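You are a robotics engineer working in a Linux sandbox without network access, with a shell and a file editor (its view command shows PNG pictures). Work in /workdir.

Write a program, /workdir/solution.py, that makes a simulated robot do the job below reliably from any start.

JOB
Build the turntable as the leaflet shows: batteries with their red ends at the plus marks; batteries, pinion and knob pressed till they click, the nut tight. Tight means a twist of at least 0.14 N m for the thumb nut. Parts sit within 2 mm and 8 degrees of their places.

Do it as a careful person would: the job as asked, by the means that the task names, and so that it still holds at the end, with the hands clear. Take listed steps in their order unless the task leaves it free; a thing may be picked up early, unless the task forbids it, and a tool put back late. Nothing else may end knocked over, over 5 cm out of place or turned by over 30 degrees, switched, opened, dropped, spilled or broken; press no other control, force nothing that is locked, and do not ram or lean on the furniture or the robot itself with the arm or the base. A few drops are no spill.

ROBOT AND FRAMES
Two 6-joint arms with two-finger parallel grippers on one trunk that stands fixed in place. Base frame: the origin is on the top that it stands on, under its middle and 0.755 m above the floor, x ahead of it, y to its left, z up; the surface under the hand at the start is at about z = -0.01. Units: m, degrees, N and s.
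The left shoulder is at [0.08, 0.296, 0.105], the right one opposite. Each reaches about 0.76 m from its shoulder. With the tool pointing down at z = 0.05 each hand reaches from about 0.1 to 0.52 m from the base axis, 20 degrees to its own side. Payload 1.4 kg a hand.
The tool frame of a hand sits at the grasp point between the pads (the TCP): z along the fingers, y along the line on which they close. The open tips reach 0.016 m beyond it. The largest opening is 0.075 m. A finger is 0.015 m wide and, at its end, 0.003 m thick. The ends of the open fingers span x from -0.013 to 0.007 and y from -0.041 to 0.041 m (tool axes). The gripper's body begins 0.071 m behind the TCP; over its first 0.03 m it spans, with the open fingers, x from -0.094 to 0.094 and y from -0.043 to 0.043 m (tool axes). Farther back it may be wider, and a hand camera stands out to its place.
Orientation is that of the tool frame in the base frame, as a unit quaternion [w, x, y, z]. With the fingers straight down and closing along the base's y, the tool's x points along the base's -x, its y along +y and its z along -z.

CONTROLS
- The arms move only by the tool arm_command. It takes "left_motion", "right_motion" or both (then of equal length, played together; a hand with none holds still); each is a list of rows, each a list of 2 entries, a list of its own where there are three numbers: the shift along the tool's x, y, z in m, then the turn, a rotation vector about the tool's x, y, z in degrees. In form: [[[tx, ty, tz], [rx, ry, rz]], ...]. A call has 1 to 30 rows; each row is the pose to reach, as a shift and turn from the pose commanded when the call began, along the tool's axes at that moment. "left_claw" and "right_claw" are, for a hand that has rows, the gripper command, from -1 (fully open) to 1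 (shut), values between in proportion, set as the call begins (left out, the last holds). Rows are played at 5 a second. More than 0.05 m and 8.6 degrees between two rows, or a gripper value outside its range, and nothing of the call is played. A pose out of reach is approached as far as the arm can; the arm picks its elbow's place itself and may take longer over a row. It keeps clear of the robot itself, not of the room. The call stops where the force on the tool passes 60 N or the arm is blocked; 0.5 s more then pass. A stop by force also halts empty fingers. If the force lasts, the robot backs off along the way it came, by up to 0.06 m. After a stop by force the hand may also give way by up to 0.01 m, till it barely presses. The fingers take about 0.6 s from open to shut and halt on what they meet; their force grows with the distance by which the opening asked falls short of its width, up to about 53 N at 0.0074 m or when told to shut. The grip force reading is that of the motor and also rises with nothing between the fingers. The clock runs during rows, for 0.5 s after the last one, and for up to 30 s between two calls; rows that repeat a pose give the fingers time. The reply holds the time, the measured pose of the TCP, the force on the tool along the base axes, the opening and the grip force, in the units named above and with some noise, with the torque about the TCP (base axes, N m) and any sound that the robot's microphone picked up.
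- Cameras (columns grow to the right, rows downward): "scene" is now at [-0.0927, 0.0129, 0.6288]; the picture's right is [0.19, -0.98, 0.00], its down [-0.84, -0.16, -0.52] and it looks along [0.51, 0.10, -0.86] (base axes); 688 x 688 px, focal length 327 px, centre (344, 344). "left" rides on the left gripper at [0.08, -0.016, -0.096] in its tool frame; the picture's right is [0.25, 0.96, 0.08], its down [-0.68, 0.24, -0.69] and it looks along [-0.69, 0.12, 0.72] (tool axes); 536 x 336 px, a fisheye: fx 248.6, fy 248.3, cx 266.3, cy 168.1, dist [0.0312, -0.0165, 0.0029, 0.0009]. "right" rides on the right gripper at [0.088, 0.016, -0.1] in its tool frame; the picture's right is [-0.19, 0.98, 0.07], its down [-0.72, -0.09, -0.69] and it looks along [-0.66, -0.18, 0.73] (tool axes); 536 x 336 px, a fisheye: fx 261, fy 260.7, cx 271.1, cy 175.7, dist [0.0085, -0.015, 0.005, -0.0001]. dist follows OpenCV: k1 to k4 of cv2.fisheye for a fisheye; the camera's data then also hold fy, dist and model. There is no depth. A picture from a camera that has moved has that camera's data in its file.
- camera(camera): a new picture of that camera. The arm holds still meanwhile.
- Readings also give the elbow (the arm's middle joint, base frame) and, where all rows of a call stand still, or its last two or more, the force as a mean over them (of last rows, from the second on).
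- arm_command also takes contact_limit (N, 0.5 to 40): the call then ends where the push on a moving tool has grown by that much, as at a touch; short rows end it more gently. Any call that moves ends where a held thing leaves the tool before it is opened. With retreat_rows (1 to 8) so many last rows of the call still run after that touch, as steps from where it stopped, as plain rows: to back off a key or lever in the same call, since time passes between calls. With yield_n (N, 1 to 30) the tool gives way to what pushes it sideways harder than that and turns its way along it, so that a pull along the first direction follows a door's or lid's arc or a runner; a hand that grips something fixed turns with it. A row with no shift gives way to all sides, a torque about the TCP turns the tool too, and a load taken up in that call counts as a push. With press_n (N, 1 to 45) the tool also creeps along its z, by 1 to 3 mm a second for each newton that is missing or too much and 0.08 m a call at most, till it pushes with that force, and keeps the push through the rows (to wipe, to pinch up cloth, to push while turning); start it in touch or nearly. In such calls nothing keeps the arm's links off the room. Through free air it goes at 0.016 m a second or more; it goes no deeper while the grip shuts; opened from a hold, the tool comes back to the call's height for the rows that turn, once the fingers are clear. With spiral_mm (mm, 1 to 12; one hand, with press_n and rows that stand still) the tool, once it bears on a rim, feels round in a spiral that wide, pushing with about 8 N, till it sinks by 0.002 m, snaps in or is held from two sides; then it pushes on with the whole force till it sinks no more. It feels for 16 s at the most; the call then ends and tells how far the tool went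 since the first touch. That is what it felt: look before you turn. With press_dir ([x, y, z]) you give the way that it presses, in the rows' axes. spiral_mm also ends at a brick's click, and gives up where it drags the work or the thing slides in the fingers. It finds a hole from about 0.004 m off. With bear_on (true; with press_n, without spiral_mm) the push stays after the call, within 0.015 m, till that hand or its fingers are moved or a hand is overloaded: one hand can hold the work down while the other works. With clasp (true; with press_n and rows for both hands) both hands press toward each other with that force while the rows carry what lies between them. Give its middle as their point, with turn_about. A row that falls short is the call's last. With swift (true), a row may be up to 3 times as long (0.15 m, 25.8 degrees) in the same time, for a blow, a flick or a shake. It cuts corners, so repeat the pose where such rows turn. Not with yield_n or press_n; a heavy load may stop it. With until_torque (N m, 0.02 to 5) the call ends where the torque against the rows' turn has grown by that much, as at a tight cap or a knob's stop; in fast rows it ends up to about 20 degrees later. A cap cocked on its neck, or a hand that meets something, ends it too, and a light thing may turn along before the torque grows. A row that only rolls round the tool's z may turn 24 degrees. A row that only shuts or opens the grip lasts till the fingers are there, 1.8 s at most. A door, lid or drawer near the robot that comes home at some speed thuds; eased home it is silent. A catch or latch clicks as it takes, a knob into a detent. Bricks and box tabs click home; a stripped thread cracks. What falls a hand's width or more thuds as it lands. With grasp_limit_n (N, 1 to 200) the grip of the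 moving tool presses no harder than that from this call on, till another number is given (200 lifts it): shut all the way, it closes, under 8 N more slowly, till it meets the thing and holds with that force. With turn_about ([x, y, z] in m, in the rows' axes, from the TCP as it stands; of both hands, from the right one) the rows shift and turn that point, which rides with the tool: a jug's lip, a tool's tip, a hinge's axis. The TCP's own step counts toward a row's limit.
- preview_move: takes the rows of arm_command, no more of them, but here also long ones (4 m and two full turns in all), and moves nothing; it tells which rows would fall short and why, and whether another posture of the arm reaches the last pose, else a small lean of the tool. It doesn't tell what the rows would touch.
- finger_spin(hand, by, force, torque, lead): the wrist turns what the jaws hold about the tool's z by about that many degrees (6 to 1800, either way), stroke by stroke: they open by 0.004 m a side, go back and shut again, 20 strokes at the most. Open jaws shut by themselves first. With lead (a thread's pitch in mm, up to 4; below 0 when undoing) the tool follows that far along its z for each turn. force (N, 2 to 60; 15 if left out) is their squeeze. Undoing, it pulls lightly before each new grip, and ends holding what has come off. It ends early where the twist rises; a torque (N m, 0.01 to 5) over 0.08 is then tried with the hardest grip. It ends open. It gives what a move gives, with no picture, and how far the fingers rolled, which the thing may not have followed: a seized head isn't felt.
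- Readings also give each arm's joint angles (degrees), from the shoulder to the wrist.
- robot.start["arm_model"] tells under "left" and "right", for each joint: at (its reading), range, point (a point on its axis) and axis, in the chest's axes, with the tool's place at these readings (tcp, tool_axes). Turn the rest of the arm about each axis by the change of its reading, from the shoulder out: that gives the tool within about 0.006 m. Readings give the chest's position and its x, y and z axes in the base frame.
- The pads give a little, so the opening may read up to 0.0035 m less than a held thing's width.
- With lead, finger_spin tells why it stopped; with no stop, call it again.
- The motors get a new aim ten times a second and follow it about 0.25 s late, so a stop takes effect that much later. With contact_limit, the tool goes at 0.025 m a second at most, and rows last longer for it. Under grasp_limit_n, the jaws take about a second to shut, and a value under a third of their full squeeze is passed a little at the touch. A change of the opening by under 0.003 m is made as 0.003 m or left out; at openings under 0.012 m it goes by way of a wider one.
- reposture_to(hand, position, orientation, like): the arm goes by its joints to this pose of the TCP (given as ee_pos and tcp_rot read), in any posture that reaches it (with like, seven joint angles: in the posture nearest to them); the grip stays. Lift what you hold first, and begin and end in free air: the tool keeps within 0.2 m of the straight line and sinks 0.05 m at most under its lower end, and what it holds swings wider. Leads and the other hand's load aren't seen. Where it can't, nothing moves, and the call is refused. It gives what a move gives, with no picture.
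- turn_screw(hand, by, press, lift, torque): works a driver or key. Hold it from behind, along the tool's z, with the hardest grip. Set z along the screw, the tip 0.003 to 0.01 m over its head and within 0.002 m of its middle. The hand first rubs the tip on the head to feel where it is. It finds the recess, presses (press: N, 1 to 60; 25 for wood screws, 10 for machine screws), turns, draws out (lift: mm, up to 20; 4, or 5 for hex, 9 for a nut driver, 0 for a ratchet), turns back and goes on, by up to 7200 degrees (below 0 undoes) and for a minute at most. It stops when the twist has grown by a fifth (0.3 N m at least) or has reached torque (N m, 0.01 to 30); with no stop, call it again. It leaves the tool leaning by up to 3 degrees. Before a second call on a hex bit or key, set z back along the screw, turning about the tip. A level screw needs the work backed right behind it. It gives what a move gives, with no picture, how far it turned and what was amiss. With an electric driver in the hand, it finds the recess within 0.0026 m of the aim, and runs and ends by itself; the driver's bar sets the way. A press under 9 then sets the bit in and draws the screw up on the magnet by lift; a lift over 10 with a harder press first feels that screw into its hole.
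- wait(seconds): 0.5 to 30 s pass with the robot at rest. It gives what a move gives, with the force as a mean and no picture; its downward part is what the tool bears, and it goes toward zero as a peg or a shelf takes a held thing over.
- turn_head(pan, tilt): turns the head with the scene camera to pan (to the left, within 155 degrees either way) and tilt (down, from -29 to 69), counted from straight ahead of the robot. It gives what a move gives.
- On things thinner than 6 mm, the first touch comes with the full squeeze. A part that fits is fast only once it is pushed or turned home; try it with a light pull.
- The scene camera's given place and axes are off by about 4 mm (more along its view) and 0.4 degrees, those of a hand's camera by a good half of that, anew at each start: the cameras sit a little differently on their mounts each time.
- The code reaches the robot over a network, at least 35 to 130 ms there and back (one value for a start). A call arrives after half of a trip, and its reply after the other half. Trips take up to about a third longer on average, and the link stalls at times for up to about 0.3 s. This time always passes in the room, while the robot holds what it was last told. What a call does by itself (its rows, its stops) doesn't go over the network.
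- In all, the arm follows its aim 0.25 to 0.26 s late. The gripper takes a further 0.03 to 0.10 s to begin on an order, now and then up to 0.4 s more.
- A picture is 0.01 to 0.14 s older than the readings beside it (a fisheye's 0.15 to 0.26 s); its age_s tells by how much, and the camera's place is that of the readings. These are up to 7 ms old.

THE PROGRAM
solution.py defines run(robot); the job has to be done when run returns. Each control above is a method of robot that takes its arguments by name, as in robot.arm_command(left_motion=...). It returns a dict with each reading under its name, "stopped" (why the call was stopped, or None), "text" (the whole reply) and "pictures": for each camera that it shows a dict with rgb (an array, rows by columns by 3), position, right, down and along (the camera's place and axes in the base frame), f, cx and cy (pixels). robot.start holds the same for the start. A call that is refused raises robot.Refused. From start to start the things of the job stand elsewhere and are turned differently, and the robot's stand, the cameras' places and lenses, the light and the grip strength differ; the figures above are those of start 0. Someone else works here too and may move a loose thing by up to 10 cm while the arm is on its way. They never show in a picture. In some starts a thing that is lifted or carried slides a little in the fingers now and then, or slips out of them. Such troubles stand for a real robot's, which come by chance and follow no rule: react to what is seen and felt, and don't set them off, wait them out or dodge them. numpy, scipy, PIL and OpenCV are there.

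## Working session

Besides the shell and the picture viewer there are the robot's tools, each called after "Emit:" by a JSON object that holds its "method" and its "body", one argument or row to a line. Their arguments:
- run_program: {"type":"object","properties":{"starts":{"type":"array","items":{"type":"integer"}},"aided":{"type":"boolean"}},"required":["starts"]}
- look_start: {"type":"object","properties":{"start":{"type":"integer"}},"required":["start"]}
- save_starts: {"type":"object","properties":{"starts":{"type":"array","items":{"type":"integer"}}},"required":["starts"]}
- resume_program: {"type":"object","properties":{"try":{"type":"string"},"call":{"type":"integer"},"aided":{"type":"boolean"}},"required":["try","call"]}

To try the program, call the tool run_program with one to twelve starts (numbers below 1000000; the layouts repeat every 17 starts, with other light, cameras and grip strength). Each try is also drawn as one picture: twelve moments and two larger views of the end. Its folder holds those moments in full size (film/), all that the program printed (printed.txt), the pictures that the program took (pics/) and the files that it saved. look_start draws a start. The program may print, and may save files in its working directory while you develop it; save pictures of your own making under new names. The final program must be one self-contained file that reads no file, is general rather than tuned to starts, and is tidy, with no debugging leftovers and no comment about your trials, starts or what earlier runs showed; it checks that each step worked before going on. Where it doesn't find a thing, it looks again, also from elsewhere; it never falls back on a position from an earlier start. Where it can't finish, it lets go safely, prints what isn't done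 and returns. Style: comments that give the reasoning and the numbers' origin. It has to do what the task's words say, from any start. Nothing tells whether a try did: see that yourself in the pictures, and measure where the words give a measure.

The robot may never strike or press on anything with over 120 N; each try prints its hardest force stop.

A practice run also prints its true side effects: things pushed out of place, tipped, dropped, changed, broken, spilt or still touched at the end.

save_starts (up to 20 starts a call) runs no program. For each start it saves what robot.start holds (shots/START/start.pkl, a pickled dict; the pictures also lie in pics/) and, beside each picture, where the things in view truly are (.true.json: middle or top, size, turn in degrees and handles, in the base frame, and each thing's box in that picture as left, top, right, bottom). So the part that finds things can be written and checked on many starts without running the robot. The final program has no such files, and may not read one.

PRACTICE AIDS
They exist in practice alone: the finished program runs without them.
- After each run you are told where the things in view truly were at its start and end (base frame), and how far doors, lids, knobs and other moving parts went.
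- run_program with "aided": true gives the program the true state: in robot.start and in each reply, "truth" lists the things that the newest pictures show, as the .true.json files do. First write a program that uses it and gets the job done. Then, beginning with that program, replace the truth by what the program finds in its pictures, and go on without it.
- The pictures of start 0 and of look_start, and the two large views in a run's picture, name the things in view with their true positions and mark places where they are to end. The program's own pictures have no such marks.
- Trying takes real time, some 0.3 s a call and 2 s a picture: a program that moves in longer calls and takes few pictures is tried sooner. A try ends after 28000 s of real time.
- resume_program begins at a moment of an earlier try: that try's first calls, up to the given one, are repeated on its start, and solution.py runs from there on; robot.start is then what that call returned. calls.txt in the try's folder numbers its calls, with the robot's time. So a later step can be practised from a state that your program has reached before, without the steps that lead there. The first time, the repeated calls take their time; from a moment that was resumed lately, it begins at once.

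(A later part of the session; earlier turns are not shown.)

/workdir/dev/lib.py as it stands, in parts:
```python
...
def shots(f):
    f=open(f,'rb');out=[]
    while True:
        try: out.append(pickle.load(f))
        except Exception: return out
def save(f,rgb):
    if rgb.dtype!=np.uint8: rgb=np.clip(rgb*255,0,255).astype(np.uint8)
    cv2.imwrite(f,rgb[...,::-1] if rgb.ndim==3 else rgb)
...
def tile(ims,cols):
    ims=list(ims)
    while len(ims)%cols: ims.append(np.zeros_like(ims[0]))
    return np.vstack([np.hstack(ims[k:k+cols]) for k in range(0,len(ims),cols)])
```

View /tmp/a.png

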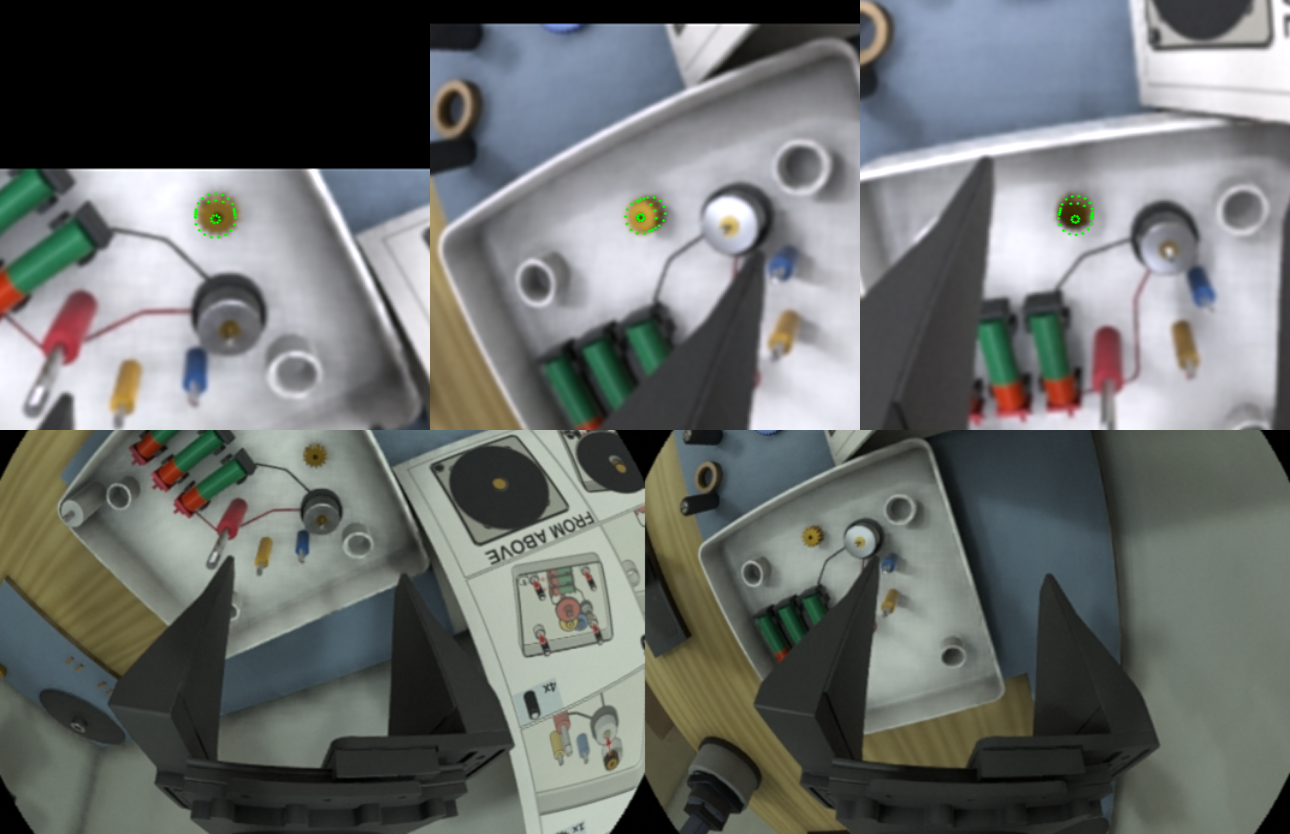

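```bash
cd /workdir; dev/stub "'055_start224/ck511.pkl',troubles=5,left=10"; cat solution.py
```

```text
import sys;sys.path.insert(0,'/workdir/dev');import lib
def run(robot): lib.dev_run(robot,'055_start224/ck511.pkl',troubles=5,left=10)
```

Emit:
{"method": "resume_program", "body": {
  "try": "055_start224",
  "call": 511,
  "aided": true
}}

```text
start 224: the program ran to its end; ended at 785 s after 50 calls; force stops 0; side effects: none; picture: runs/056_start224/film.png
truly, at the start (base frame, m): motor middle [0.158, -0.159, 0.006], turned 79.0 degrees; blue gear middle [0.303, 0.336, 0.006], turned -69.0 degrees; yellow gear middle [0.29, 0.549, 0.006], turned -67.0 degrees; red gear middle [0.298, 0.402, 0.008], turned 101.0 degrees; ball post middle [0.243, 0.348, 0.022], turned 74.0 degrees; ball post middle [0.22, 0.294, 0.022], turned -37.0 degrees; ball post middle [0.242, 0.429, 0.022], turned 139.0 degrees; ball post middle [0.198, 0.448, 0.022], turned -27.0 degrees; platter middle [0.43, -0.371, 0.01], turned -149.0 degrees; pinion middle [0.196, -0.208, 0.005], turned 2.0 degrees; battery middle [0.188, -0.03, -0.003], turned 109.0 degrees; battery middle [0.378, -0.096, -0.003], turned 170.0 degrees; battery middle [0.372, -0.033, -0.003], turned -7.0 degrees; thumb nut middle [0.241, -0.414, 0.007], turned -168.0 degrees; speed knob middle [0.426, -0.205, 0.007], turned -69.0 degrees; turntable housing middle [0.313, 0.152, 0.042], turned -91.0 degrees
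truly, at the end (base frame, m): motor middle [0.344, 0.204, 0.021], turned 54.0 degrees; blue gear middle [0.303, 0.336, 0.006], turned -69.0 degrees; yellow gear middle [0.29, 0.549, 0.006], turned -67.0 degrees; red gear middle [0.298, 0.402, 0.008], turned 101.0 degrees; ball post middle [0.243, 0.348, 0.022], turned 74.0 degrees; ball post middle [0.22, 0.294, 0.022], turned -37.0 degrees; ball post middle [0.242, 0.429, 0.022], turned 139.0 degrees; ball post middle [0.198, 0.448, 0.022], turned -27.0 degrees; platter middle [0.43, -0.371, 0.01], turned -149.0 degrees; pinion middle [0.344, 0.204, 0.034], turned -80.0 degrees; battery middle [0.26, 0.154, 0.017], turned -90.0 degrees; battery middle [0.234, 0.154, 0.017], turned -90.0 degrees; battery middle [0.286, 0.153, 0.017], turned -90.0 degrees; thumb nut middle [0.241, -0.414, 0.007], turned -168.0 degrees; speed knob middle [0.426, -0.205, 0.007], turned -69.0 degrees; turntable housing middle [0.312, 0.153, 0.042], turned -90.0 degrees
Trying again, as the pinion isn't where it was.
ended Halt('enough')
```

```bash
cd /workdir; python dev/sm.py 056 | cut -c1-250; grep -n "PECK\|LOWER\|PRESS\|snap\|click" runs/056_start224/log.txt | cut -c1-200; cp -r src dev/src_v12; python dev/build.py; head -30 solution.py
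```

```text
== 056_start224
pinion #511 NOTE refit 0.44 0.66 m.22 TROUBLE the pinion isn't where it was
pinion #523 m.87 m.74 g rel0.3 P1 low1.8 <snap | stops so far: 1 F36.0> load0.65 hous0.79
blue gear #561 Traceback (most recent call last):
CHECKPOINT blue gear 561 t 784.9 cpu 7 13:03:49
66:PECK hover [0.38 0.44 3.65]
74:PECK [0. 0.] [-0.23 -0.14 -6.11] -0.0 [-0.8  0.6 -0.1]
82:LOWER [ 0.04 -0.25  1.82] 4.1 [ 2.4 -0.4  5.1]
91:  #557 t778.9 l 3 [-0.4 -0.4 12.2]  -> [342.2 204.8  40.9] F [-0.9, -0.1, 36.0] w 11.6 53.8  heard: snap | stops so far: 1
94:PRESS True
undefined set() unused set()
unused in outline {'eye'}
2372 lines
"""Builds the display turntable."""
import contextlib
import functools
import heapq
import itertools
import re

import cv2
import numpy as np
from scipy.optimize import least_squares
from scipy.spatial import ConvexHull, KDTree
from scipy.spatial.transform import Rotation

cv2.setNumThreads(1)

MM = 0.001
UP = np.array([0.0, 0.0, 1.0])


# ----------------------------------------------------------------------------
# Poses are 4 x 4 matrices; lengths are in m and angles in degrees.
# ----------------------------------------------------------------------------

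def shift(x=0.0, y=0.0, z=0.0):
    pose = np.eye(4)
    pose[:3, 3] = x, y, z
    return pose


def turn(x=0.0, y=0.0, z=0.0):
```

```bash
cd /workdir; python dev/build.py; grep -n "log(\|show(\|truth\|checkpoint\|open(" solution.py | head
```

```text
undefined set() unused set()
unused in outline {'eye'}
2372 lines
394:    hue, shade = length(colours / seen - wanted / due), np.log(seen / due)[..., 0]
400:    down, right = np.gradient(np.log(image + 0.1), axis=(0, 1))
788:    def is_open(self, points):
1256:    points = TABLE[board_covers(*room.on_board(TABLE)) & room.is_open(TABLE)][::7] + room.level * UP
1266:    score = cv2.filter2D(seen * room.is_open(TABLE), -1, inside / inside.sum() - outside / outside.sum())
1584:             if room.is_open(spot) and all(length((spot - arm.links.base)[:2]) > 0.09 for arm in arms)]
1596:    return np.log((rim + 0.05) / (middle + 0.05))
1601:    spots = cv2.morphologyEx(np.log(picture.smooth + 0.1), cv2.MORPH_TOPHAT, np.ones((5, 5))).max(-1)
1766:    spots = spots[(spots[:, 0] > 0.13) & room.is_open(spots) & (room.wall_gaps(spots) > 0.13)]
```

Emit:
{"method": "run_program", "body": {
  "starts": [238,205,241,271]
}}

```text
start 238: the program ran to its end; ended at 1621 s after 1084 calls; force stops 0; side effects: none; picture: runs/057_start238/film.png
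truly, at the start (base frame, m): motor middle [0.269, 0.044, 0.006], turned 108.0 degrees; blue gear middle [0.03, 0.529, -0.003], turned -86.0 degrees; yellow gear middle [0.256, 0.361, 0.006], turned 21.0 degrees; red gear middle [0.24, 0.456, 0.008], turned -11.0 degrees; ball post middle [0.162, 0.052, 0.013], turned 113.0 degrees; ball post middle [0.177, 0.381, 0.022], turned 61.0 degrees; ball post middle [0.191, 0.437, 0.022], turned 87.0 degrees; ball post middle [0.107, 0.498, -0.002], turned -85.0 degrees; platter middle [0.436, -0.319, 0.01], turned 137.0 degrees; pinion middle [0.247, -0.011, -0.004], turned -47.0 degrees; battery middle [0.458, -0.107, 0.006], turned 42.0 degrees; battery middle [0.237, -0.413, 0.006], turned -1.0 degrees; battery middle [0.33, 0.047, -0.003], turned 174.0 degrees; thumb nut middle [0.204, -0.352, 0.007], turned -64.0 degrees; speed knob middle [0.435, -0.183, 0.007], turned -17.0 degrees; turntable housing middle [0.283, 0.191, 0.042], turned -85.0 degrees
truly, at the end (base frame, m): ball post middle [0.212, 0.248, 0.028], turned 69.0 degrees; platter middle [0.283, 0.191, 0.062], turned -22.0 degrees; thumb nut middle [0.283, 0.191, 0.081], turned 111.0 degrees; speed knob middle [0.206, 0.096, 0.049], turned -56.0 degrees; turntable leaflet middle [0.38, 0.52, 0.132], turned -85.0 degrees; turntable housing middle [0.283, 0.191, 0.042], turned -86.0 degrees; blue backdrop board middle [0.336, 0.152, 0.0], turned -85.0 degrees
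Trying again, as the ball post isn't where it was.
The turntable is built.

start 205: the program ran to its end; ended at 1497 s after 1005 calls; force stops 0; side effects: none; picture: runs/057_start205/film.png
truly, at the start (base frame, m): motor middle [0.222, -0.169, 0.017], turned -23.0 degrees; blue gear middle [0.302, 0.289, 0.008], turned 42.0 degrees; yellow gear middle [0.295, 0.52, 0.008], turned 59.0 degrees; red gear middle [0.312, 0.416, 0.01], turned 83.0 degrees; ball post middle [0.241, 0.299, 0.024], turned -21.0 degrees; ball post middle [0.234, 0.343, 0.024], turned 42.0 degrees; ball post middle [0.211, 0.423, 0.024], turned -79.0 degrees; ball post middle [0.16, 0.507, 0.015], turned 77.0 degrees; platter middle [0.431, -0.347, 0.012], turned 42.0 degrees; pinion middle [0.35, -0.031, -0.002], turned 134.0 degrees; battery middle [0.303, -0.424, 0.008], turned 150.0 degrees; battery middle [0.207, -0.356, 0.008], turned -78.0 degrees; battery middle [0.377, -0.17, 0.008], turned -55.0 degrees; thumb nut middle [0.284, -0.314, 0.009], turned 37.0 degrees; speed knob middle [0.247, -0.445, 0.009], turned -131.0 degrees; turntable housing middle [0.33, 0.136, 0.044], turned -90.0 degrees
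truly, at the end (base frame, m): ball post middle [0.264, 0.199, 0.03], turned -11.0 degrees; platter middle [0.33, 0.136, 0.064], turned -116.0 degrees; battery middle [0.252, 0.137, 0.018], turned -90.0 degrees; thumb nut middle [0.33, 0.137, 0.084], turned -108.0 degrees; speed knob middle [0.245, 0.048, 0.051], turned 43.0 degrees; turntable leaflet middle [0.455, 0.456, 0.134], turned -90.0 degrees; turntable housing middle [0.33, 0.137, 0.044], turned -90.0 degrees; blue backdrop board middle [0.38, 0.093, 0.002], turned -90.0 degrees
The turntable is built.

start 241: the program ran to its end; ended at 1426 s after 1030 calls; force stops 0; side effects: none; picture: runs/057_start241/film.png
truly, at the start (base frame, m): motor middle [0.158, -0.159, 0.006], turned 79.0 degrees; blue gear middle [0.303, 0.336, 0.006], turned -69.0 degrees; yellow gear middle [0.29, 0.549, 0.006], turned -67.0 degrees; red gear middle [0.298, 0.402, 0.008], turned 101.0 degrees; ball post middle [0.243, 0.348, 0.022], turned 74.0 degrees; ball post middle [0.22, 0.294, 0.022], turned -37.0 degrees; ball post middle [0.242, 0.428, 0.022], turned 138.0 degrees; ball post middle [0.198, 0.448, 0.022], turned -27.0 degrees; platter middle [0.43, -0.371, 0.01], turned -149.0 degrees; pinion middle [0.196, -0.208, 0.005], turned 2.0 degrees; battery middle [0.188, -0.03, -0.003], turned 109.0 degrees; battery middle [0.378, -0.096, -0.003], turned 170.0 degrees; battery middle [0.372, -0.033, -0.003], turned -7.0 degrees; thumb nut middle [0.241, -0.414, 0.007], turned -168.0 degrees; speed knob middle [0.426, -0.205, 0.007], turned -69.0 degrees; turntable housing middle [0.313, 0.152, 0.042], turned -91.0 degrees
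truly, at the end (base frame, m): ball post middle [0.249, 0.216, 0.028], turned -103.0 degrees; platter middle [0.313, 0.152, 0.062], turned 64.0 degrees; battery middle [0.235, 0.154, 0.017], turned -91.0 degrees; thumb nut middle [0.313, 0.153, 0.082], turned 39.0 degrees; speed knob middle [0.228, 0.065, 0.049], turned -104.0 degrees; turntable leaflet middle [0.441, 0.47, 0.132], turned -91.0 degrees; turntable housing middle [0.313, 0.153, 0.042], turned -91.0 degrees; blue backdrop board middle [0.362, 0.109, 0.0], turned -91.0 degrees
Trying again, as stopped in row 3 (left hand): the arm was blocked; the commanded pose is now the measured one.
The turntable is built.

start 271: the program ran to its end; ended at 1446 s after 1002 calls; force stops 0; side effects: none; picture: runs/057_start271/film.png
truly, at the start (base frame, m): motor middle [0.122, -0.14, 0.011], turned -82.0 degrees; blue gear middle [0.124, 0.512, 0.002], turned 112.0 degrees; yellow gear middle [0.291, 0.332, 0.011], turned 89.0 degrees; red gear middle [0.291, 0.421, 0.013], turned -47.0 degrees; ball post middle [0.228, 0.37, 0.027], turned -102.0 degrees; ball post middle [0.248, 0.401, 0.027], turned 25.0 degrees; ball post middle [0.232, 0.443, 0.027], turned 29.0 degrees; ball post middle [0.315, 0.598, 0.027], turned 172.0 degrees; platter middle [0.392, -0.334, 0.015], turned -38.0 degrees; pinion middle [0.219, 0.015, 0.001], turned 175.0 degrees; battery middle [0.411, -0.169, 0.011], turned -72.0 degrees; battery middle [0.453, -0.029, 0.011], turned 65.0 degrees; battery middle [0.461, -0.151, 0.011], turned -167.0 degrees; thumb nut middle [0.211, -0.286, 0.012], turned -65.0 degrees; speed knob middle [0.197, -0.325, 0.012], turned -69.0 degrees; turntable housing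 middle [0.302, 0.17, 0.047], turned -93.0 degrees
truly, at the end (base frame, m): ball post middle [0.238, 0.235, 0.033], turned -139.0 degrees; platter middle [0.302, 0.169, 0.067], turned 150.0 degrees; battery middle [0.224, 0.174, 0.022], turned -92.0 degrees; thumb nut middle [0.302, 0.17, 0.087], turned 146.0 degrees; speed knob middle [0.214, 0.085, 0.054], turned 56.0 degrees; turntable leaflet middle [0.439, 0.484, 0.137], turned -93.0 degrees; turntable housing middle [0.302, 0.17, 0.047], turned -93.0 degrees; blue backdrop board middle [0.35, 0.125, 0.005], turned -93.0 degrees
The turntable is built.
```

View /workdir/runs/057_start238/film.png

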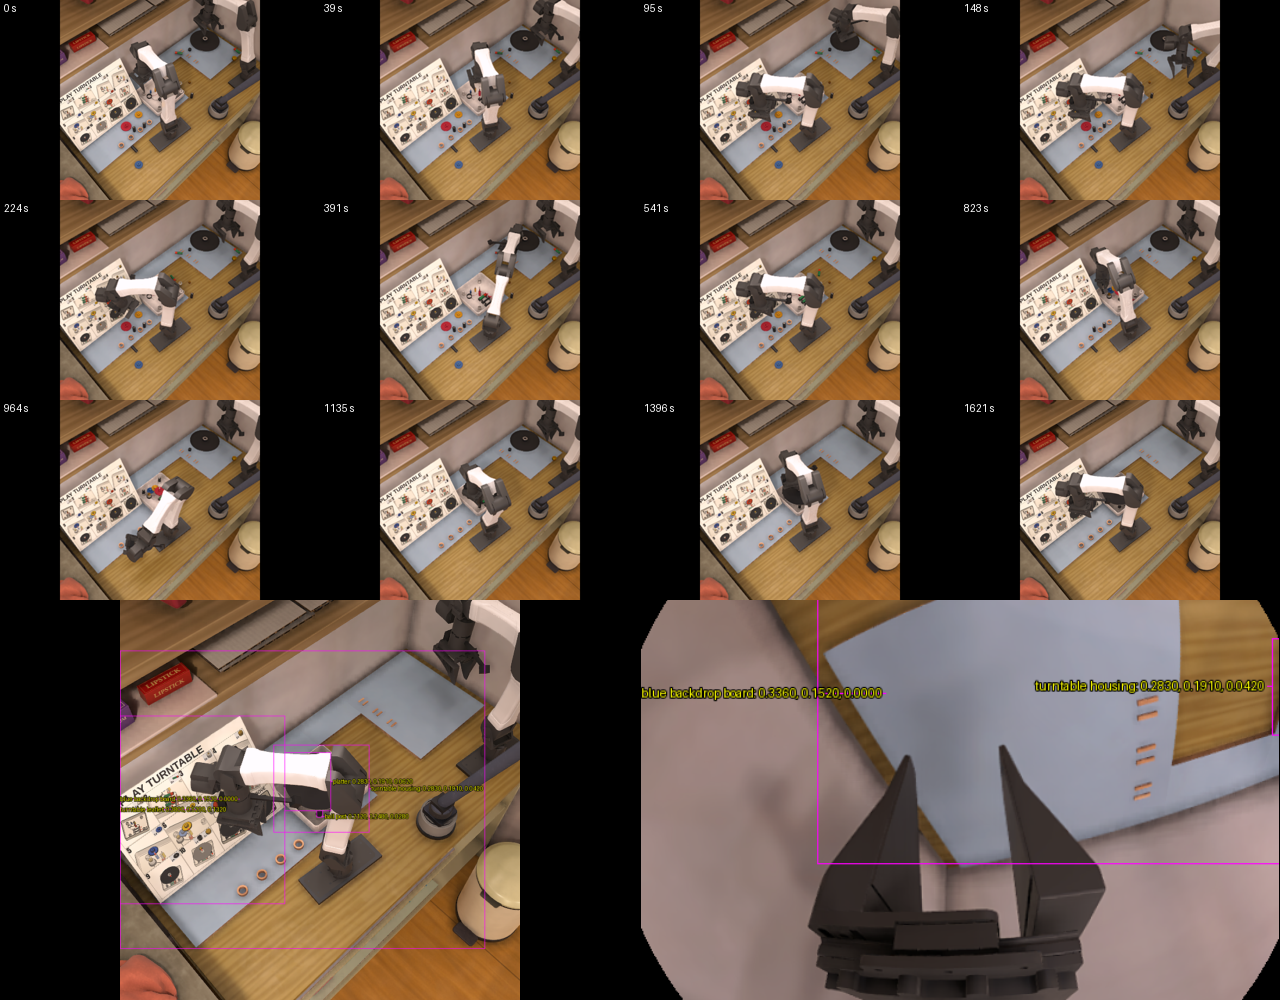

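```bash
cd /workdir; cp solution.py dev/tidy_v12.py; ls runs/057_start238 runs/057_start238/film; ls runs/057_start238/pics | head -5; ls runs/057_start238/pics | wc -l; sed -n '1,3p;400,404p' runs/057_start238/calls.txt | cut -c1-300; grep -c "snap" runs/057_*/calls.txt
```

```text
runs/057_start238:
calls.txt
film
film.png
pics
printed.txt
solution.py

runs/057_start238/film:
00_0s.png
01_39s.png
02_95s.png
03_148s.png
04_224s.png
05_391s.png
06_541s.png
07_823s.png
08_964s.png
09_1135s.png
10_1396s.png
11_1621s.png
000_left.json
000_left.png
000_right.json
000_right.png
000_scene.json
574
1 1.0 s arm_command
2 1.1 s camera
3 2.7 s arm_command
400 622.6 s camera
401 626.9 s arm_command
402 627.0 s camera
403 628.3 s arm_command
404 628.4 s camera
runs/057_start205/calls.txt:0
runs/057_start238/calls.txt:0
runs/057_start241/calls.txt:0
runs/057_start271/calls.txt:0
```

```bash
cd /workdir; dev/fat "troubles=8"; wc -l solution.py
```

```text
2520 solution.py
```

Emit:
{"method": "run_program", "body": {
  "starts": [223,225,226,227,245,229,230,231,232,233,217,218]
}}

```text
start 223: the program ran to its end; ended at 1430 s after 962 calls; force stops 0; side effects: none; picture: runs/058_start223/film.png
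truly, at the start (base frame, m): motor middle [0.292, 0.034, 0.012], turned 138.0 degrees; blue gear middle [0.018, 0.524, 0.003], turned -24.0 degrees; yellow gear middle [0.238, 0.374, 0.012], turned 179.0 degrees; red gear middle [0.237, 0.462, 0.013], turned 143.0 degrees; ball post middle [0.173, 0.408, 0.028], turned 10.0 degrees; ball post middle [0.146, 0.425, 0.028], turned 131.0 degrees; ball post middle [0.138, 0.506, 0.028], turned 140.0 degrees; ball post middle [0.223, 0.602, 0.028], turned -10.0 degrees; platter middle [0.374, -0.292, 0.016], turned 16.0 degrees; pinion middle [0.206, 0.001, 0.002], turned -163.0 degrees; battery middle [0.467, -0.15, 0.012], turned 152.0 degrees; battery middle [0.161, 0.015, 0.003], turned 70.0 degrees; battery middle [0.476, -0.03, 0.012], turned 36.0 degrees; thumb nut middle [0.186, -0.272, 0.01], turned 133.0 degrees; speed knob middle [0.313, -0.132, 0.013], turned -165.0 degrees; turntable leaflet middle [0.372, 0.552, 0.137], turned -85.0 degrees
truly, at the end (base frame, m): motor middle [0.303, 0.275, 0.027], turned 146.0 degrees; ball post middle [0.336, 0.29, 0.034], turned -34.0 degrees; ball post middle [0.205, 0.279, 0.034], turned -56.0 degrees; platter middle [0.275, 0.222, 0.068], turned 161.0 degrees; thumb nut middle [0.275, 0.222, 0.087], turned -74.0 degrees; speed knob middle [0.199, 0.127, 0.055], turned 167.0 degrees; turntable leaflet middle [0.372, 0.552, 0.137], turned -85.0 degrees; turntable housing middle [0.275, 0.222, 0.048], turned -85.0 degrees; blue backdrop board middle [0.329, 0.184, 0.005], turned -85.0 degrees; carton leaflet middle [0.259, -0.272, -0.207], turned -175.0 degrees
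Trying again, as the thumb nut isn't where it was.
built

start 225: the simulator could not run this start; take another

start 226: the program ran to its end; ended at 1396 s after 924 calls; force stops 0; side effects: none; picture: runs/058_start226/film.png
truly, at the start (base frame, m): motor middle [0.234, -0.182, 0.019], turned 41.0 degrees; blue gear middle [0.269, 0.332, 0.01], turned 159.0 degrees; yellow gear middle [0.271, 0.554, 0.01], turned -147.0 degrees; red gear middle [0.296, 0.383, 0.011], turned -20.0 degrees; ball post middle [0.206, 0.323, 0.025], turned 130.0 degrees; ball post middle [0.226, 0.352, 0.025], turned -165.0 degrees; ball post middle [0.259, 0.44, 0.025], turned 140.0 degrees; ball post middle [0.328, 0.48, 0.025], turned 90.0 degrees; platter middle [0.41, -0.394, 0.014], turned 140.0 degrees; pinion middle [0.252, -0.007, 0.0], turned -14.0 degrees; battery middle [0.368, -0.1, 0.001], turned 60.0 degrees; battery middle [0.328, -0.006, 0.001], turned -29.0 degrees; battery middle [0.395, -0.037, 0.001], turned 131.0 degrees; thumb nut middle [0.178, -0.287, 0.01], turned -8.0 degrees; speed knob middle [0.161, -0.367, 0.011], turned 166.0 degrees; turntable housing middle [0.307, 0.143, 0.045], turned -94.0 degrees
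truly, at the end (base frame, m): ball post middle [0.245, 0.209, 0.031], turned -21.0 degrees; platter middle [0.307, 0.143, 0.066], turned 151.0 degrees; battery middle [0.229, 0.148, 0.02], turned -94.0 degrees; thumb nut middle [0.307, 0.143, 0.085], turned -112.0 degrees; speed knob middle [0.218, 0.059, 0.053], turned -130.0 degrees; turntable leaflet middle [0.45, 0.454, 0.135], turned -94.0 degrees; turntable housing middle [0.307, 0.143, 0.045], turned -94.0 degrees; blue backdrop board middle [0.354, 0.097, 0.003], turned -94.0 degrees
built

start 227: the simulator could not run this start; take another

start 245: the program ran to its end; ended at 1545 s after 1194 calls; force stops 0; side effects: none; picture: runs/058_start245/film.png
truly, at the start (base frame, m): motor middle [0.215, -0.216, 0.018], turned 179.0 degrees; blue gear middle [0.228, 0.357, 0.009], turned -160.0 degrees; yellow gear middle [0.181, 0.617, 0.009], turned -111.0 degrees; red gear middle [0.218, 0.444, 0.01], turned 118.0 degrees; ball post middle [0.17, 0.446, 0.025], turned -171.0 degrees; ball post middle [0.149, 0.238, 0.025], turned 152.0 degrees; ball post middle [0.172, 0.485, 0.025], turned -135.0 degrees; ball post middle [0.121, 0.629, 0.025], turned -87.0 degrees; platter middle [0.413, -0.301, 0.013], turned 82.0 degrees; pinion middle [0.267, -0.24, 0.008], turned -110.0 degrees; battery middle [0.495, -0.018, 0.009], turned 96.0 degrees; battery middle [0.205, -0.27, 0.009], turned -140.0 degrees; battery middle [0.449, -0.143, 0.009], turned 174.0 degrees; thumb nut middle [0.372, 0.066, 0.0], turned -132.0 degrees; speed knob middle [0.212, -0.317, 0.01], turned -34.0 degrees; turntable leaflet middle [0.358, 0.538, 0.134], turned -84.0 degrees
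truly, at the end (base frame, m): motor middle [0.297, 0.261, 0.024], turned -103.0 degrees; ball post middle [0.33, 0.276, 0.031], turned 69.0 degrees; ball post middle [0.198, 0.262, 0.031], turned -155.0 degrees; ball post middle [0.342, 0.153, 0.031], turned 151.0 degrees; platter middle [0.27, 0.207, 0.065], turned -108.0 degrees; battery middle [0.218, 0.202, 0.019], turned -84.0 degrees; thumb nut middle [0.27, 0.207, 0.084], turned -22.0 degrees; speed knob middle [0.196, 0.11, 0.052], turned 90.0 degrees; turntable leaflet middle [0.358, 0.538, 0.134], turned -84.0 degrees; turntable housing middle [0.27, 0.207, 0.045], turned -84.0 degrees; blue backdrop board middle [0.324, 0.17, 0.002], turned -84.0 degrees
Trying again, as the battery leaves the hand less room than it seemed.
built

start 229: the program ran to its end; ended at 1363 s after 949 calls; force stops 0; side effects: none; picture: runs/058_start229/film.png
truly, at the start (base frame, m): motor middle [0.184, -0.146, 0.015], turned -137.0 degrees; blue gear middle [0.292, 0.321, 0.006], turned -135.0 degrees; yellow gear middle [0.316, 0.534, 0.006], turned 114.0 degrees; red gear middle [0.31, 0.433, 0.008], turned -58.0 degrees; ball post middle [0.238, 0.329, 0.022], turned 26.0 degrees; ball post middle [0.249, 0.431, 0.022], turned 50.0 degrees; ball post middle [0.204, 0.197, 0.022], turned 11.0 degrees; ball post middle [0.23, 0.55, 0.022], turned -145.0 degrees; platter middle [0.407, -0.337, 0.01], turned 22.0 degrees; pinion middle [0.274, -0.059, -0.004], turned 90.0 degrees; battery middle [0.482, -0.112, 0.006], turned -27.0 degrees; battery middle [0.15, -0.264, 0.004], turned 4.0 degrees; battery middle [0.496, -0.05, 0.006], turned -173.0 degrees; thumb nut middle [0.391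, -0.089, -0.002], turned -102.0 degrees; speed knob middle [0.385, 0.0, -0.002], turned 96.0 degrees; turntable housing middle [0.316, 0.161, 0.042], turned -94.0 degrees
truly, at the end (base frame, m): ball post middle [0.255, 0.228, 0.028], turned -3.0 degrees; platter middle [0.316, 0.161, 0.062], turned -121.0 degrees; battery middle [0.238, 0.167, 0.016], turned -94.0 degrees; thumb nut middle [0.316, 0.161, 0.082], turned 126.0 degrees; speed knob middle [0.226, 0.079, 0.049], turned 86.0 degrees; turntable leaflet middle [0.461, 0.471, 0.132], turned -94.0 degrees; turntable housing middle [0.316, 0.161, 0.042], turned -94.0 degrees; blue backdrop board middle [0.363, 0.114, 0.0], turned -94.0 degrees
Trying again, as the ball post leaves the hand less room than it seemed.
built

start 230: the program ran to its end; ended at 1323 s after 931 calls; force stops 0; side effects: none; picture: runs/058_start230/film.png
truly, at the start (base frame, m): motor middle [0.332, 0.054, 0.01], turned -10.0 degrees; blue gear middle [0.172, 0.65, 0.01], turned 82.0 degrees; yellow gear middle [0.253, 0.368, 0.01], turned -70.0 degrees; red gear middle [0.246, 0.456, 0.011], turned 31.0 degrees; ball post middle [0.182, 0.372, 0.025], turned 116.0 degrees; ball post middle [0.176, 0.437, 0.025], turned 128.0 degrees; ball post middle [0.162, 0.482, 0.025], turned 65.0 degrees; ball post middle [0.183, 0.603, 0.025], turned -11.0 degrees; platter middle [0.43, -0.292, 0.014], turned 24.0 degrees; pinion middle [0.324, -0.13, 0.009], turned -8.0 degrees; battery middle [0.487, 0.024, 0.01], turned 4.0 degrees; battery middle [0.397, -0.064, 0.007], turned -86.0 degrees; battery middle [0.357, -0.018, 0.001], turned -98.0 degrees; thumb nut middle [0.231, -0.346, 0.01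], turned 97.0 degrees; speed knob middle [0.236, -0.252, 0.011], turned -7.0 degrees; turntable leaflet middle [0.381, 0.547, 0.135], turned -85.0 degrees
truly, at the end (base frame, m): ball post middle [0.224, 0.152, 0.031], turned -30.0 degrees; platter middle [0.285, 0.218, 0.066], turned 70.0 degrees; battery middle [0.207, 0.212, 0.02], turned -86.0 degrees; thumb nut middle [0.285, 0.218, 0.085], turned -61.0 degrees; speed knob middle [0.208, 0.123, 0.053], turned 62.0 degrees; turntable leaflet middle [0.381, 0.547, 0.135], turned -85.0 degrees; turntable housing middle [0.285, 0.218, 0.045], turned -85.0 degrees; blue backdrop board middle [0.338, 0.18, 0.003], turned -85.0 degrees
Trying again, as the platter isn't where it was.
built

start 231: the program ran to its end; ended at 151 s after 88 calls; force stops 0; side effects: none; picture: runs/058_start231/film.png
truly, at the start (base frame, m): motor middle [0.294, -0.146, 0.016], turned -113.0 degrees; blue gear middle [0.302, 0.33, 0.007], turned -14.0 degrees; yellow gear middle [0.293, 0.546, 0.007], turned -52.0 degrees; red gear middle [0.313, 0.43, 0.008], turned 46.0 degrees; ball post middle [0.257, 0.377, 0.022], turned 147.0 degrees; ball post middle [0.216, 0.421, 0.022], turned 39.0 degrees; ball post middle [0.244, 0.433, 0.022], turned -28.0 degrees; ball post middle [0.225, 0.526, 0.022], turned -35.0 degrees; platter middle [0.389, -0.34, 0.011], turned -152.0 degrees; pinion middle [0.123, -0.203, -0.003], turned 44.0 degrees; battery middle [0.494, -0.058, 0.007], turned 80.0 degrees; battery middle [0.2, -0.345, 0.007], turned 102.0 degrees; battery middle [0.442, -0.004, 0.007], turned -119.0 degrees; thumb nut middle [0.159, -0.359, 0.007], turned -18.0 degrees; speed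 knob middle [0.182, -0.279, 0.008], turned 125.0 degrees; turntable leaflet middle [0.457, 0.49, 0.132], turned -94.0 degrees
truly, at the end (base frame, m): motor middle [0.294, -0.146, 0.016], turned -113.0 degrees; blue gear middle [0.302, 0.33, 0.007], turned -14.0 degrees; yellow gear middle [0.293, 0.546, 0.007], turned -52.0 degrees; red gear middle [0.313, 0.43, 0.008], turned 46.0 degrees; ball post middle [0.257, 0.377, 0.022], turned 147.0 degrees; ball post middle [0.216, 0.421, 0.022], turned 39.0 degrees; ball post middle [0.244, 0.433, 0.022], turned -28.0 degrees; ball post middle [0.225, 0.526, 0.022], turned -35.0 degrees; platter middle [0.389, -0.34, 0.011], turned -152.0 degrees; pinion middle [0.123, -0.203, -0.003], turned 44.0 degrees; battery middle [0.494, -0.058, 0.007], turned 80.0 degrees; battery middle [0.2, -0.345, 0.007], turned 102.0 degrees; battery middle [0.442, -0.004, 0.007], turned -119.0 degrees; thumb nut middle [0.159, -0.359, 0.007], turned -18.0 degrees; speed knob middle [0.182, -0.279, 0.008], turned 125.0 degrees; turntable leaflet middle [0.457, 0.49, 0.132], turned -94.0 degrees
ended Defeat("the housing or the platter isn't to be seen")

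start 232: the program ran to its end; ended at 1531 s after 1010 calls; force stops 0; side effects: none; picture: runs/058_start232/film.png
truly, at the start (base frame, m): motor middle [0.18, -0.161, 0.02], turned -18.0 degrees; blue gear middle [0.262, 0.625, 0.011], turned -67.0 degrees; yellow gear middle [0.268, 0.348, 0.011], turned 95.0 degrees; red gear middle [0.265, 0.42, 0.013], turned -42.0 degrees; ball post middle [0.225, 0.36, 0.027], turned -55.0 degrees; ball post middle [0.165, 0.234, 0.018], turned 6.0 degrees; ball post middle [0.204, 0.435, 0.027], turned -119.0 degrees; ball post middle [0.128, 0.497, 0.018], turned -37.0 degrees; platter middle [0.421, -0.343, 0.015], turned 143.0 degrees; pinion middle [0.248, 0.02, 0.001], turned 7.0 degrees; battery middle [0.353, -0.021, 0.002], turned -10.0 degrees; battery middle [0.478, -0.056, 0.011], turned -147.0 degrees; battery middle [0.42, -0.04, 0.011], turned -111.0 degrees; thumb nut middle [0.189, -0.283, 0.012], turned 87.0 degrees; speed knob middle [0.164, -0.339, 0.012], turned -121.0 degrees; turntable housing middle [0.298, 0.167, 0.047], turned -92.0 degrees
truly, at the end (base frame, m): motor middle [0.331, 0.216, 0.026], turned -51.0 degrees; ball post middle [0.365, 0.226, 0.033], turned 52.0 degrees; ball post middle [0.234, 0.23, 0.033], turned -129.0 degrees; platter middle [0.298, 0.166, 0.067], turned 153.0 degrees; battery middle [0.246, 0.168, 0.021], turned -92.0 degrees; thumb nut middle [0.298, 0.166, 0.086], turned -24.0 degrees; speed knob middle [0.211, 0.08, 0.054], turned -113.0 degrees; turntable leaflet middle [0.429, 0.483, 0.137], turned -92.0 degrees; turntable housing middle [0.298, 0.166, 0.047], turned -92.0 degrees; blue backdrop board middle [0.346,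 0.122, 0.005], turned -92.0 degrees; carton leaflet middle [0.227, -0.323, -0.207], turned 178.0 degrees
Trying again, as stopped in row 5 (left hand): the held thing left the tool; the commanded pose is now the measured one.
Trying again, as the motor isn't where it was.
built

start 233: the program ran to its end; ended at 1666 s after 1084 calls; force stops 1, the hardest at 60 N; side effects: none; picture: runs/058_start233/film.png
truly, at the start (base frame, m): motor middle [0.232, 0.018, 0.008], turned -53.0 degrees; blue gear middle [0.25, 0.589, 0.008], turned 155.0 degrees; yellow gear middle [0.21, 0.385, 0.008], turned -78.0 degrees; red gear middle [0.248, 0.45, 0.01], turned -14.0 degrees; ball post middle [0.112, 0.185, 0.0], turned -93.0 degrees; ball post middle [0.229, 0.511, 0.024], turned 20.0 degrees; ball post middle [0.173, 0.447, 0.024], turned 170.0 degrees; ball post middle [0.174, 0.542, 0.024], turned 88.0 degrees; platter middle [0.334, -0.337, 0.012], turned -12.0 degrees; pinion middle [0.153, -0.024, -0.002], turned 144.0 degrees; battery middle [0.438, -0.131, 0.008], turned 113.0 degrees; battery middle [0.297, -0.059, -0.001], turned 17.0 degrees; battery middle [0.4, -0.035, 0.008], turned 85.0 degrees; thumb nut middle [0.119, -0.354, 0.008], turned 0.0 degrees; speed knob middle [0.161, -0.237, 0.009], turned 60.0 degrees; turntable leaflet middle [0.406, 0.506, 0.133], turned -93.0 degrees
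truly, at the end (base frame, m): ball post middle [0.33, 0.127, 0.03], turned -63.0 degrees; ball post middle [0.199, 0.134, 0.03], turned -13.0 degrees; platter middle [0.267, 0.192, 0.064], turned 153.0 degrees; battery middle [0.19, 0.196, 0.018], turned -93.0 degrees; thumb nut middle [0.268, 0.192, 0.083], turned 147.0 degrees; speed knob middle [0.179, 0.108, 0.051], turned 72.0 degrees; turntable leaflet middle [0.406, 0.506, 0.133], turned -93.0 degrees; turntable housing middle [0.268, 0.192, 0.044], turned -93.0 degrees; blue backdrop board middle [0.315, 0.146, 0.001], turned -93.0 degrees
Trying again, as stopped in row 2 (left hand): the force on the tool passed its limit at 60 N (the readings are from after the stop); the commanded pose is now the measured one.
built

start 217: the program ran to its end; ended at 1898 s after 1234 calls; force stops 0; side effects: none; picture: runs/058_start217/film.png
truly, at the start (base frame, m): motor middle [0.344, -0.035, 0.01], turned -77.0 degrees; blue gear middle [0.128, 0.507, 0.001], turned -66.0 degrees; yellow gear middle [0.205, 0.004, 0.001], turned 178.0 degrees; red gear middle [0.345, 0.389, 0.011], turned 173.0 degrees; ball post middle [0.244, 0.319, 0.025], turned -162.0 degrees; ball post middle [0.265, 0.433, 0.025], turned -9.0 degrees; ball post middle [0.226, 0.474, 0.001], turned -96.0 degrees; ball post middle [0.222, 0.509, 0.016], turned 165.0 degrees; platter middle [0.369, -0.355, 0.014], turned 26.0 degrees; pinion middle [0.384, -0.019, 0.0], turned -105.0 degrees; battery middle [0.52, -0.041, 0.01], turned -46.0 degrees; battery middle [0.383, -0.105, 0.001], turned -101.0 degrees; battery middle [0.437, -0.096, 0.009], turned 4.0 degrees; thumb nut middle [0.272, -0.438,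 0.01], turned -63.0 degrees; speed knob middle [0.151, -0.317, 0.003], turned 88.0 degrees; turntable housing middle [0.341, 0.149, 0.045], turned -96.0 degrees
truly, at the end (base frame, m): ball post middle [0.285, 0.219, 0.031], turned 145.0 degrees; platter middle [0.343, 0.149, 0.066], turned 150.0 degrees; battery middle [0.266, 0.158, 0.02], turned -97.0 degrees; thumb nut middle [0.343, 0.149, 0.085], turned -121.0 degrees; speed knob middle [0.25, 0.071, 0.053], turned -61.0 degrees; turntable leaflet middle [0.501, 0.453, 0.135], turned -96.0 degrees; turntable housing middle [0.343, 0.149, 0.045], turned -97.0 degrees; blue backdrop board middle [0.389, 0.101, 0.003], turned -96.0 degrees
Trying again, as the battery isn't where it was.
Trying again, as the battery leaves the hand less room than it seemed.
Trying again, as the ball post isn't where it was.
Trying again, as the ball post isn't where it was.
Trying again, as the ball post isn't where it was.
built

start 218: the program ran to its end; ended at 1392 s after 994 calls; force stops 0; side effects: none; picture: runs/058_start218/film.png
truly, at the start (base frame, m): motor middle [0.153, -0.14, 0.018], turned 164.0 degrees; blue gear middle [0.307, 0.362, 0.009], turned 53.0 degrees; yellow gear middle [0.286, 0.58, 0.009], turned 109.0 degrees; red gear middle [0.303, 0.449, 0.01], turned 132.0 degrees; ball post middle [0.224, 0.37, 0.025], turned 99.0 degrees; ball post middle [0.251, 0.431, 0.025], turned 46.0 degrees; ball post middle [0.219, 0.465, 0.025], turned 19.0 degrees; ball post middle [0.138, 0.56, 0.016], turned 92.0 degrees; platter middle [0.377, -0.33, 0.013], turned -20.0 degrees; pinion middle [0.28, -0.067, -0.001], turned 178.0 degrees; battery middle [0.477,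 0.066, 0.009], turned 91.0 degrees; battery middle [0.364, -0.066, 0.0], turned -42.0 degrees; battery middle [0.378, 0.02, 0.0], turned 170.0 degrees; thumb nut middle [0.2, -0.378, 0.009], turned -56.0 degrees; speed knob middle [0.159, -0.264, 0.01], turned -146.0 degrees; blue backdrop board middle [0.348, 0.154, 0.002], turned -94.0 degrees
truly, at the end (base frame, m): ball post middle [0.24, 0.268, 0.031], turned 4.0 degrees; platter middle [0.302, 0.201, 0.065], turned -123.0 degrees; battery middle [0.224, 0.207, 0.019], turned -94.0 degrees; thumb nut middle [0.302, 0.201, 0.084], turned -99.0 degrees; speed knob middle [0.211, 0.119, 0.052], turned 1.0 degrees; turntable leaflet middle [0.448, 0.511, 0.134], turned -94.0 degrees; turntable housing middle [0.302, 0.201, 0.045], turned -94.0 degrees; blue backdrop board middle [0.348, 0.154, 0.002], turned -94.0 degrees
Trying again, as stopped in row 5 (left hand): the held thing left the tool; the commanded pose is now the measured one.
built
```

```bash
cd /workdir; grep -v "^  #" runs/058_start231/log.txt | sed 's/  */ /g' | cut -c1-130 | awk 'NR<=30 || NR%12==0' | head -45; cat src/70_cal*; python - <<'E'
import sys;sys.path.insert(0,'/workdir/dev')
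from off import *
sh=shots('/workdir/runs/058_start231/shots.pk')
save('/tmp/a.png',tile([cv2.resize(s['rgb'],(322,202),interpolation=cv2.INTER_AREA) for s in sh[:16]],4))
E
```

```text
mount left [-3.15 -0.46 2.52 0.03 -0.01 0. ] 0.9325842696629213
mount right [-1.34 -2.87 1.95 0. -0.01 0.01] 0.8117647058823529
big housing 0 [0.37 0.38 0.4 0.26 0.26 0.17 0.27 0.34 0.33 0.31 0.25 0.19]
big housing 0 [0.07 0.13 0.14 0.08 0.13 0.1 0.06 0.06 0.1 0.08 0.06 0.07]
big housing 0 [0.19 0.24 0.39 0.15 0.27 0.31 0.22 0.2 0.24 0.22 0.25 0.39]
big housing 15 [0.3 0.21 0.19 0.26 0.17 0.17 0.24 0.2 0.19 0.26 0.15 0.19]
big housing 15 [0.13 0.05 0.11 0.08 0.08 0.06 0.08 0.08 0.11 0.07 0.06 0.06]
big housing 15 [0.11 0.2 0.15 0.11 0.15 0.14 0.09 0.19 0.14 0.12 0.18 0.18]
big housing -15 [0.24 0.22 0.21 0.21 0.15 0.19 0.23 0.18 0.2 0.17 0.14 0.19]
big housing -15 [0.06 0.04 0.14 0.05 0.09 0.05 0.08 0.07 0.08 0.05 0.06 0.14]
big housing -15 [0.1 0.3 0.07 0.1 0.31 0.07 0.17 0.26 0.08 0.15 0.18 0.07]
big housing 30 [0.21 0.18 0.15 0.24 0.17 0.19 0.21 0.16 0.15 0.23 0.17 0.14]
big housing 30 [0.07 0.06 0.08 0.08 0.04 0.06 0.09 0.08 0.07 0.09 0.07 0.08]
big housing 30 [0.07 0.15 0.13 0.09 0.11 0.11 0.09 0.09 0.13 0.1 0.14 0.1 ]
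big housing -30 [0.16 0.16 0.2 0.16 0.16 0.15 0.25 0.18 0.21 0.17 0.18 0.19]
big housing -30 [0.07 0.08 0.13 0.07 0.07 0.13 0.08 0.09 0.08 0.06 0.07 0.15]
big housing -30 [0.11 0.12 0.15 0.09 0.15 0.15 0.1 0.13 0.13 0.1 0.15 0.11]
big housing 45 [0.17 0.19 0.19 0.17 0.15 0.19 0.18 0.18 0.19 0.18 0.17 0.21]
big housing 45 [0.07 0.07 0.12 0.06 0.06 0.07 0.06 0.07 0.06 0.05 0.05 0.08]
big housing 45 [0.09 0.18 0.1 0.06 0.16 0.14 0.09 0.15 0.1 0.07 0.19 0.13]
big platter 0 [0.99 0.98 0.99 0.55 0.56 0.55 0.56 0.58 0.49 0.99 0.98 0.99]
big housing 0 [0.39 0.5 0.51 0.23 0.25 0.23 0.29 0.35 0.24 0.26 0.21 0.21]
big housing 0 [0.1 0.09 0.06 0.1 0.08 0.06 0.11 0.1 0.06 0.12 0.06 0.08]
big housing 0 [0.19 0.16 0.18 0.22 0.08 0.2 0.22 0.03 0.18 0.22 0.1 0.21]
big housing 15 [0.28 0.2 0.18 0.22 0.13 0.17 0.22 0.15 0.18 0.24 0.12 0.16]
big housing 15 [0.12 0.05 0.13 0.12 0.03 0.08 0.06 0.07 0.06 0.13 0.09 0.07]
big housing 15 [0.12 0.16 0.09 0.12 0.13 0.08 0.09 0.08 0.09 0.11 0.15 0.09]
big housing -15 [0.22 0.18 0.19 0.2 0.18 0.14 0.22 0.2 0.16 0.18 0.14 0.12]
big housing -15 [0.05 0.06 0.06 0.09 0.06 0.07 0.09 0.09 0.07 0.07 0.06 0.04]
big housing -15 [0.1 0.17 0.09 0.09 0.13 0.08 0.14 0.14 0.11 0.14 0.18 0.1 ]
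big housing -30 [0.11 0.13 0.1 0.09 0.1 0.12 0.08 0.11 0.11 0.09 0.1 0.13]
big housing -15 [0.07 0.07 0.06 0.08 0.05 0.06 0.09 0.07 0.08 0.08 0.05 0.09]
Traceback (most recent call last):


# ----------------------------------------------------------------------------
# Calibration: the fingers show how a camera sits on its hand, and a big part,
# seen from many sides, how the hand's true pose differs from its readings.
# ----------------------------------------------------------------------------

def calibrate_mount(arm):
    picture = arm.look()
    solids, tool = picture.hand
    # The camera's given place is good to 2.3 mm. Its turn can't be told from a shift here.
    fit = Fit(picture, solids, tool, spread(2.3, 2.3, 0.1, 0.1), start=slid(picture, solids, tool, (), 15))
    log('mount', arm.side, difference(tool, fit.pose), fit.support)
    arm.mount = inverse(fit.pose) @ picture.pose


def viewpoint(arm, point, height, yaw, pitch=0.0, roll=0.0, sight=27.0):
    """The tool pose, this high above a point, from which the camera sees it clear of the fingers.

    yaw counts from the direction in which the arm reaches out; pitch leans the fingers
    away from the camera; sight is the angle between the line of sight and the fingers.
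    """
    tool = turn(z=heading(point - arm.links.base) + yaw) @ turn(y=-pitch) @ turn(x=roll) @ DOWN
    eye = apply(tool, arm.mount[:3, 3] * [1, 0, 1])
    ray = apply(tool @ turn(y=-sight), UP)
    return placed(tool, point - eye + ray * (height + eye[2]) / ray[2])


def solve_links(arms, sightings):
    """Fits the arms' errors, and the poses of the parts that they saw lying level.

    A sighting holds the arm, its reading, the part, its pose in the tool frame and a weight matrix.
    """
    parts = list(dict.fromkeys(part for _, _, part, _, _ in sightings))
    split = 2 * len(Linkage.USUAL)

    def unpack(values):
        errors, moves = values[:split].reshape(2, -1), values[split:].reshape(-1, 4)
        return (dict(zip(arms, errors)),
                {part: nudged(part.pose, np.r_[move[:3], 0, 0, move[3]]) for part, move in zip(parts, moves)})

    def misfit(values):
        errors, poses = unpack(values)
        return np.concatenate([*(weight @ difference(poses[part], arm.links.true_pose(reading, errors[arm]) @ seen)
                                 for arm, reading, part, seen, weight in sightings),
                               *(arm.links.oddity(errors[arm]) for arm in arms), values[split:] / 40])

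    start = np.concatenate([*(arm.links.errors for arm in arms), np.zeros(4 * len(parts))])
    result = least_squares(misfit, start, loss="soft_l1", f_scale=2, max_nfev=6)
    errors, poses = unpack(result.x)
    log('links', result.x, result.fun[:6 * len(sightings)].reshape(-1, 6).std(0))
    for arm in arms:
        arm.links.errors = errors[arm]
    for part in parts:
        part.pose = poses[part]


def varied_views(arm, point, count):
    """Roomy tool poses that look at a point, with joint angles as different as can be."""
    space = Space(arm)
    views = [viewpoint(arm, point, *view) for view in itertools.product(
        (0.09, 0.13), range(-100, 101, 25), (-15, 0, 20, 35), (-20, 0, 20), (22, 34))]
    views = [view for view in views if space.cost(view, OPEN, enough=0.035) < 1]
    # The arm's big joints count double, as they move the hand farther.
    joints = np.array([arm.links.joints(view) for view in views]).reshape(-1, 6) * [2, 2, 2, 1, 1, 0.5]
    chosen = [length(joints - joints.mean(0)).argmin()] if views else []
    while len(chosen) < min(count, len(views)):
        chosen.append(length(joints[:, None] - joints[chosen]).min(1).argmax())
    return [views[i] for i in chosen[:1] + sorted(chosen[1:], key=lambda i: joints[i, 5])]


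def calibrate_links(room, arms, platter):
    """Each arm looks at the big part that is nearer to it; the housing also ties the two together."""
    near, far = sorted(arms, key=lambda arm: length(arm.links.base - room.housing.middle))
    sightings = []
    for arm, part, count in ((near, room.housing, 10), (far, platter, 8), (far, room.housing, 4)):
        for view in varied_views(arm, apply(part.pose, 0.02 * UP), count):
            with contextlib.suppress(Trouble):
                arm.travel(view)
            fit = sight(room, part, arm.look(), spread(30, 30, 6, 10), slide=40)
            if fit.support > 0.6 and fit.count > 60:
                # Backlash adds about 1 mm and 0.2 degrees to the doubt of the fit itself.
                weight = np.linalg.inv(np.linalg.cholesky(fit.doubt + spread(1, 1, 0.2, 0.2)))
                sightings.append((arm, arm.reading, part, inverse(arm.pose) @ fit.pose, weight))
                solve_links(arms, sightings)
```

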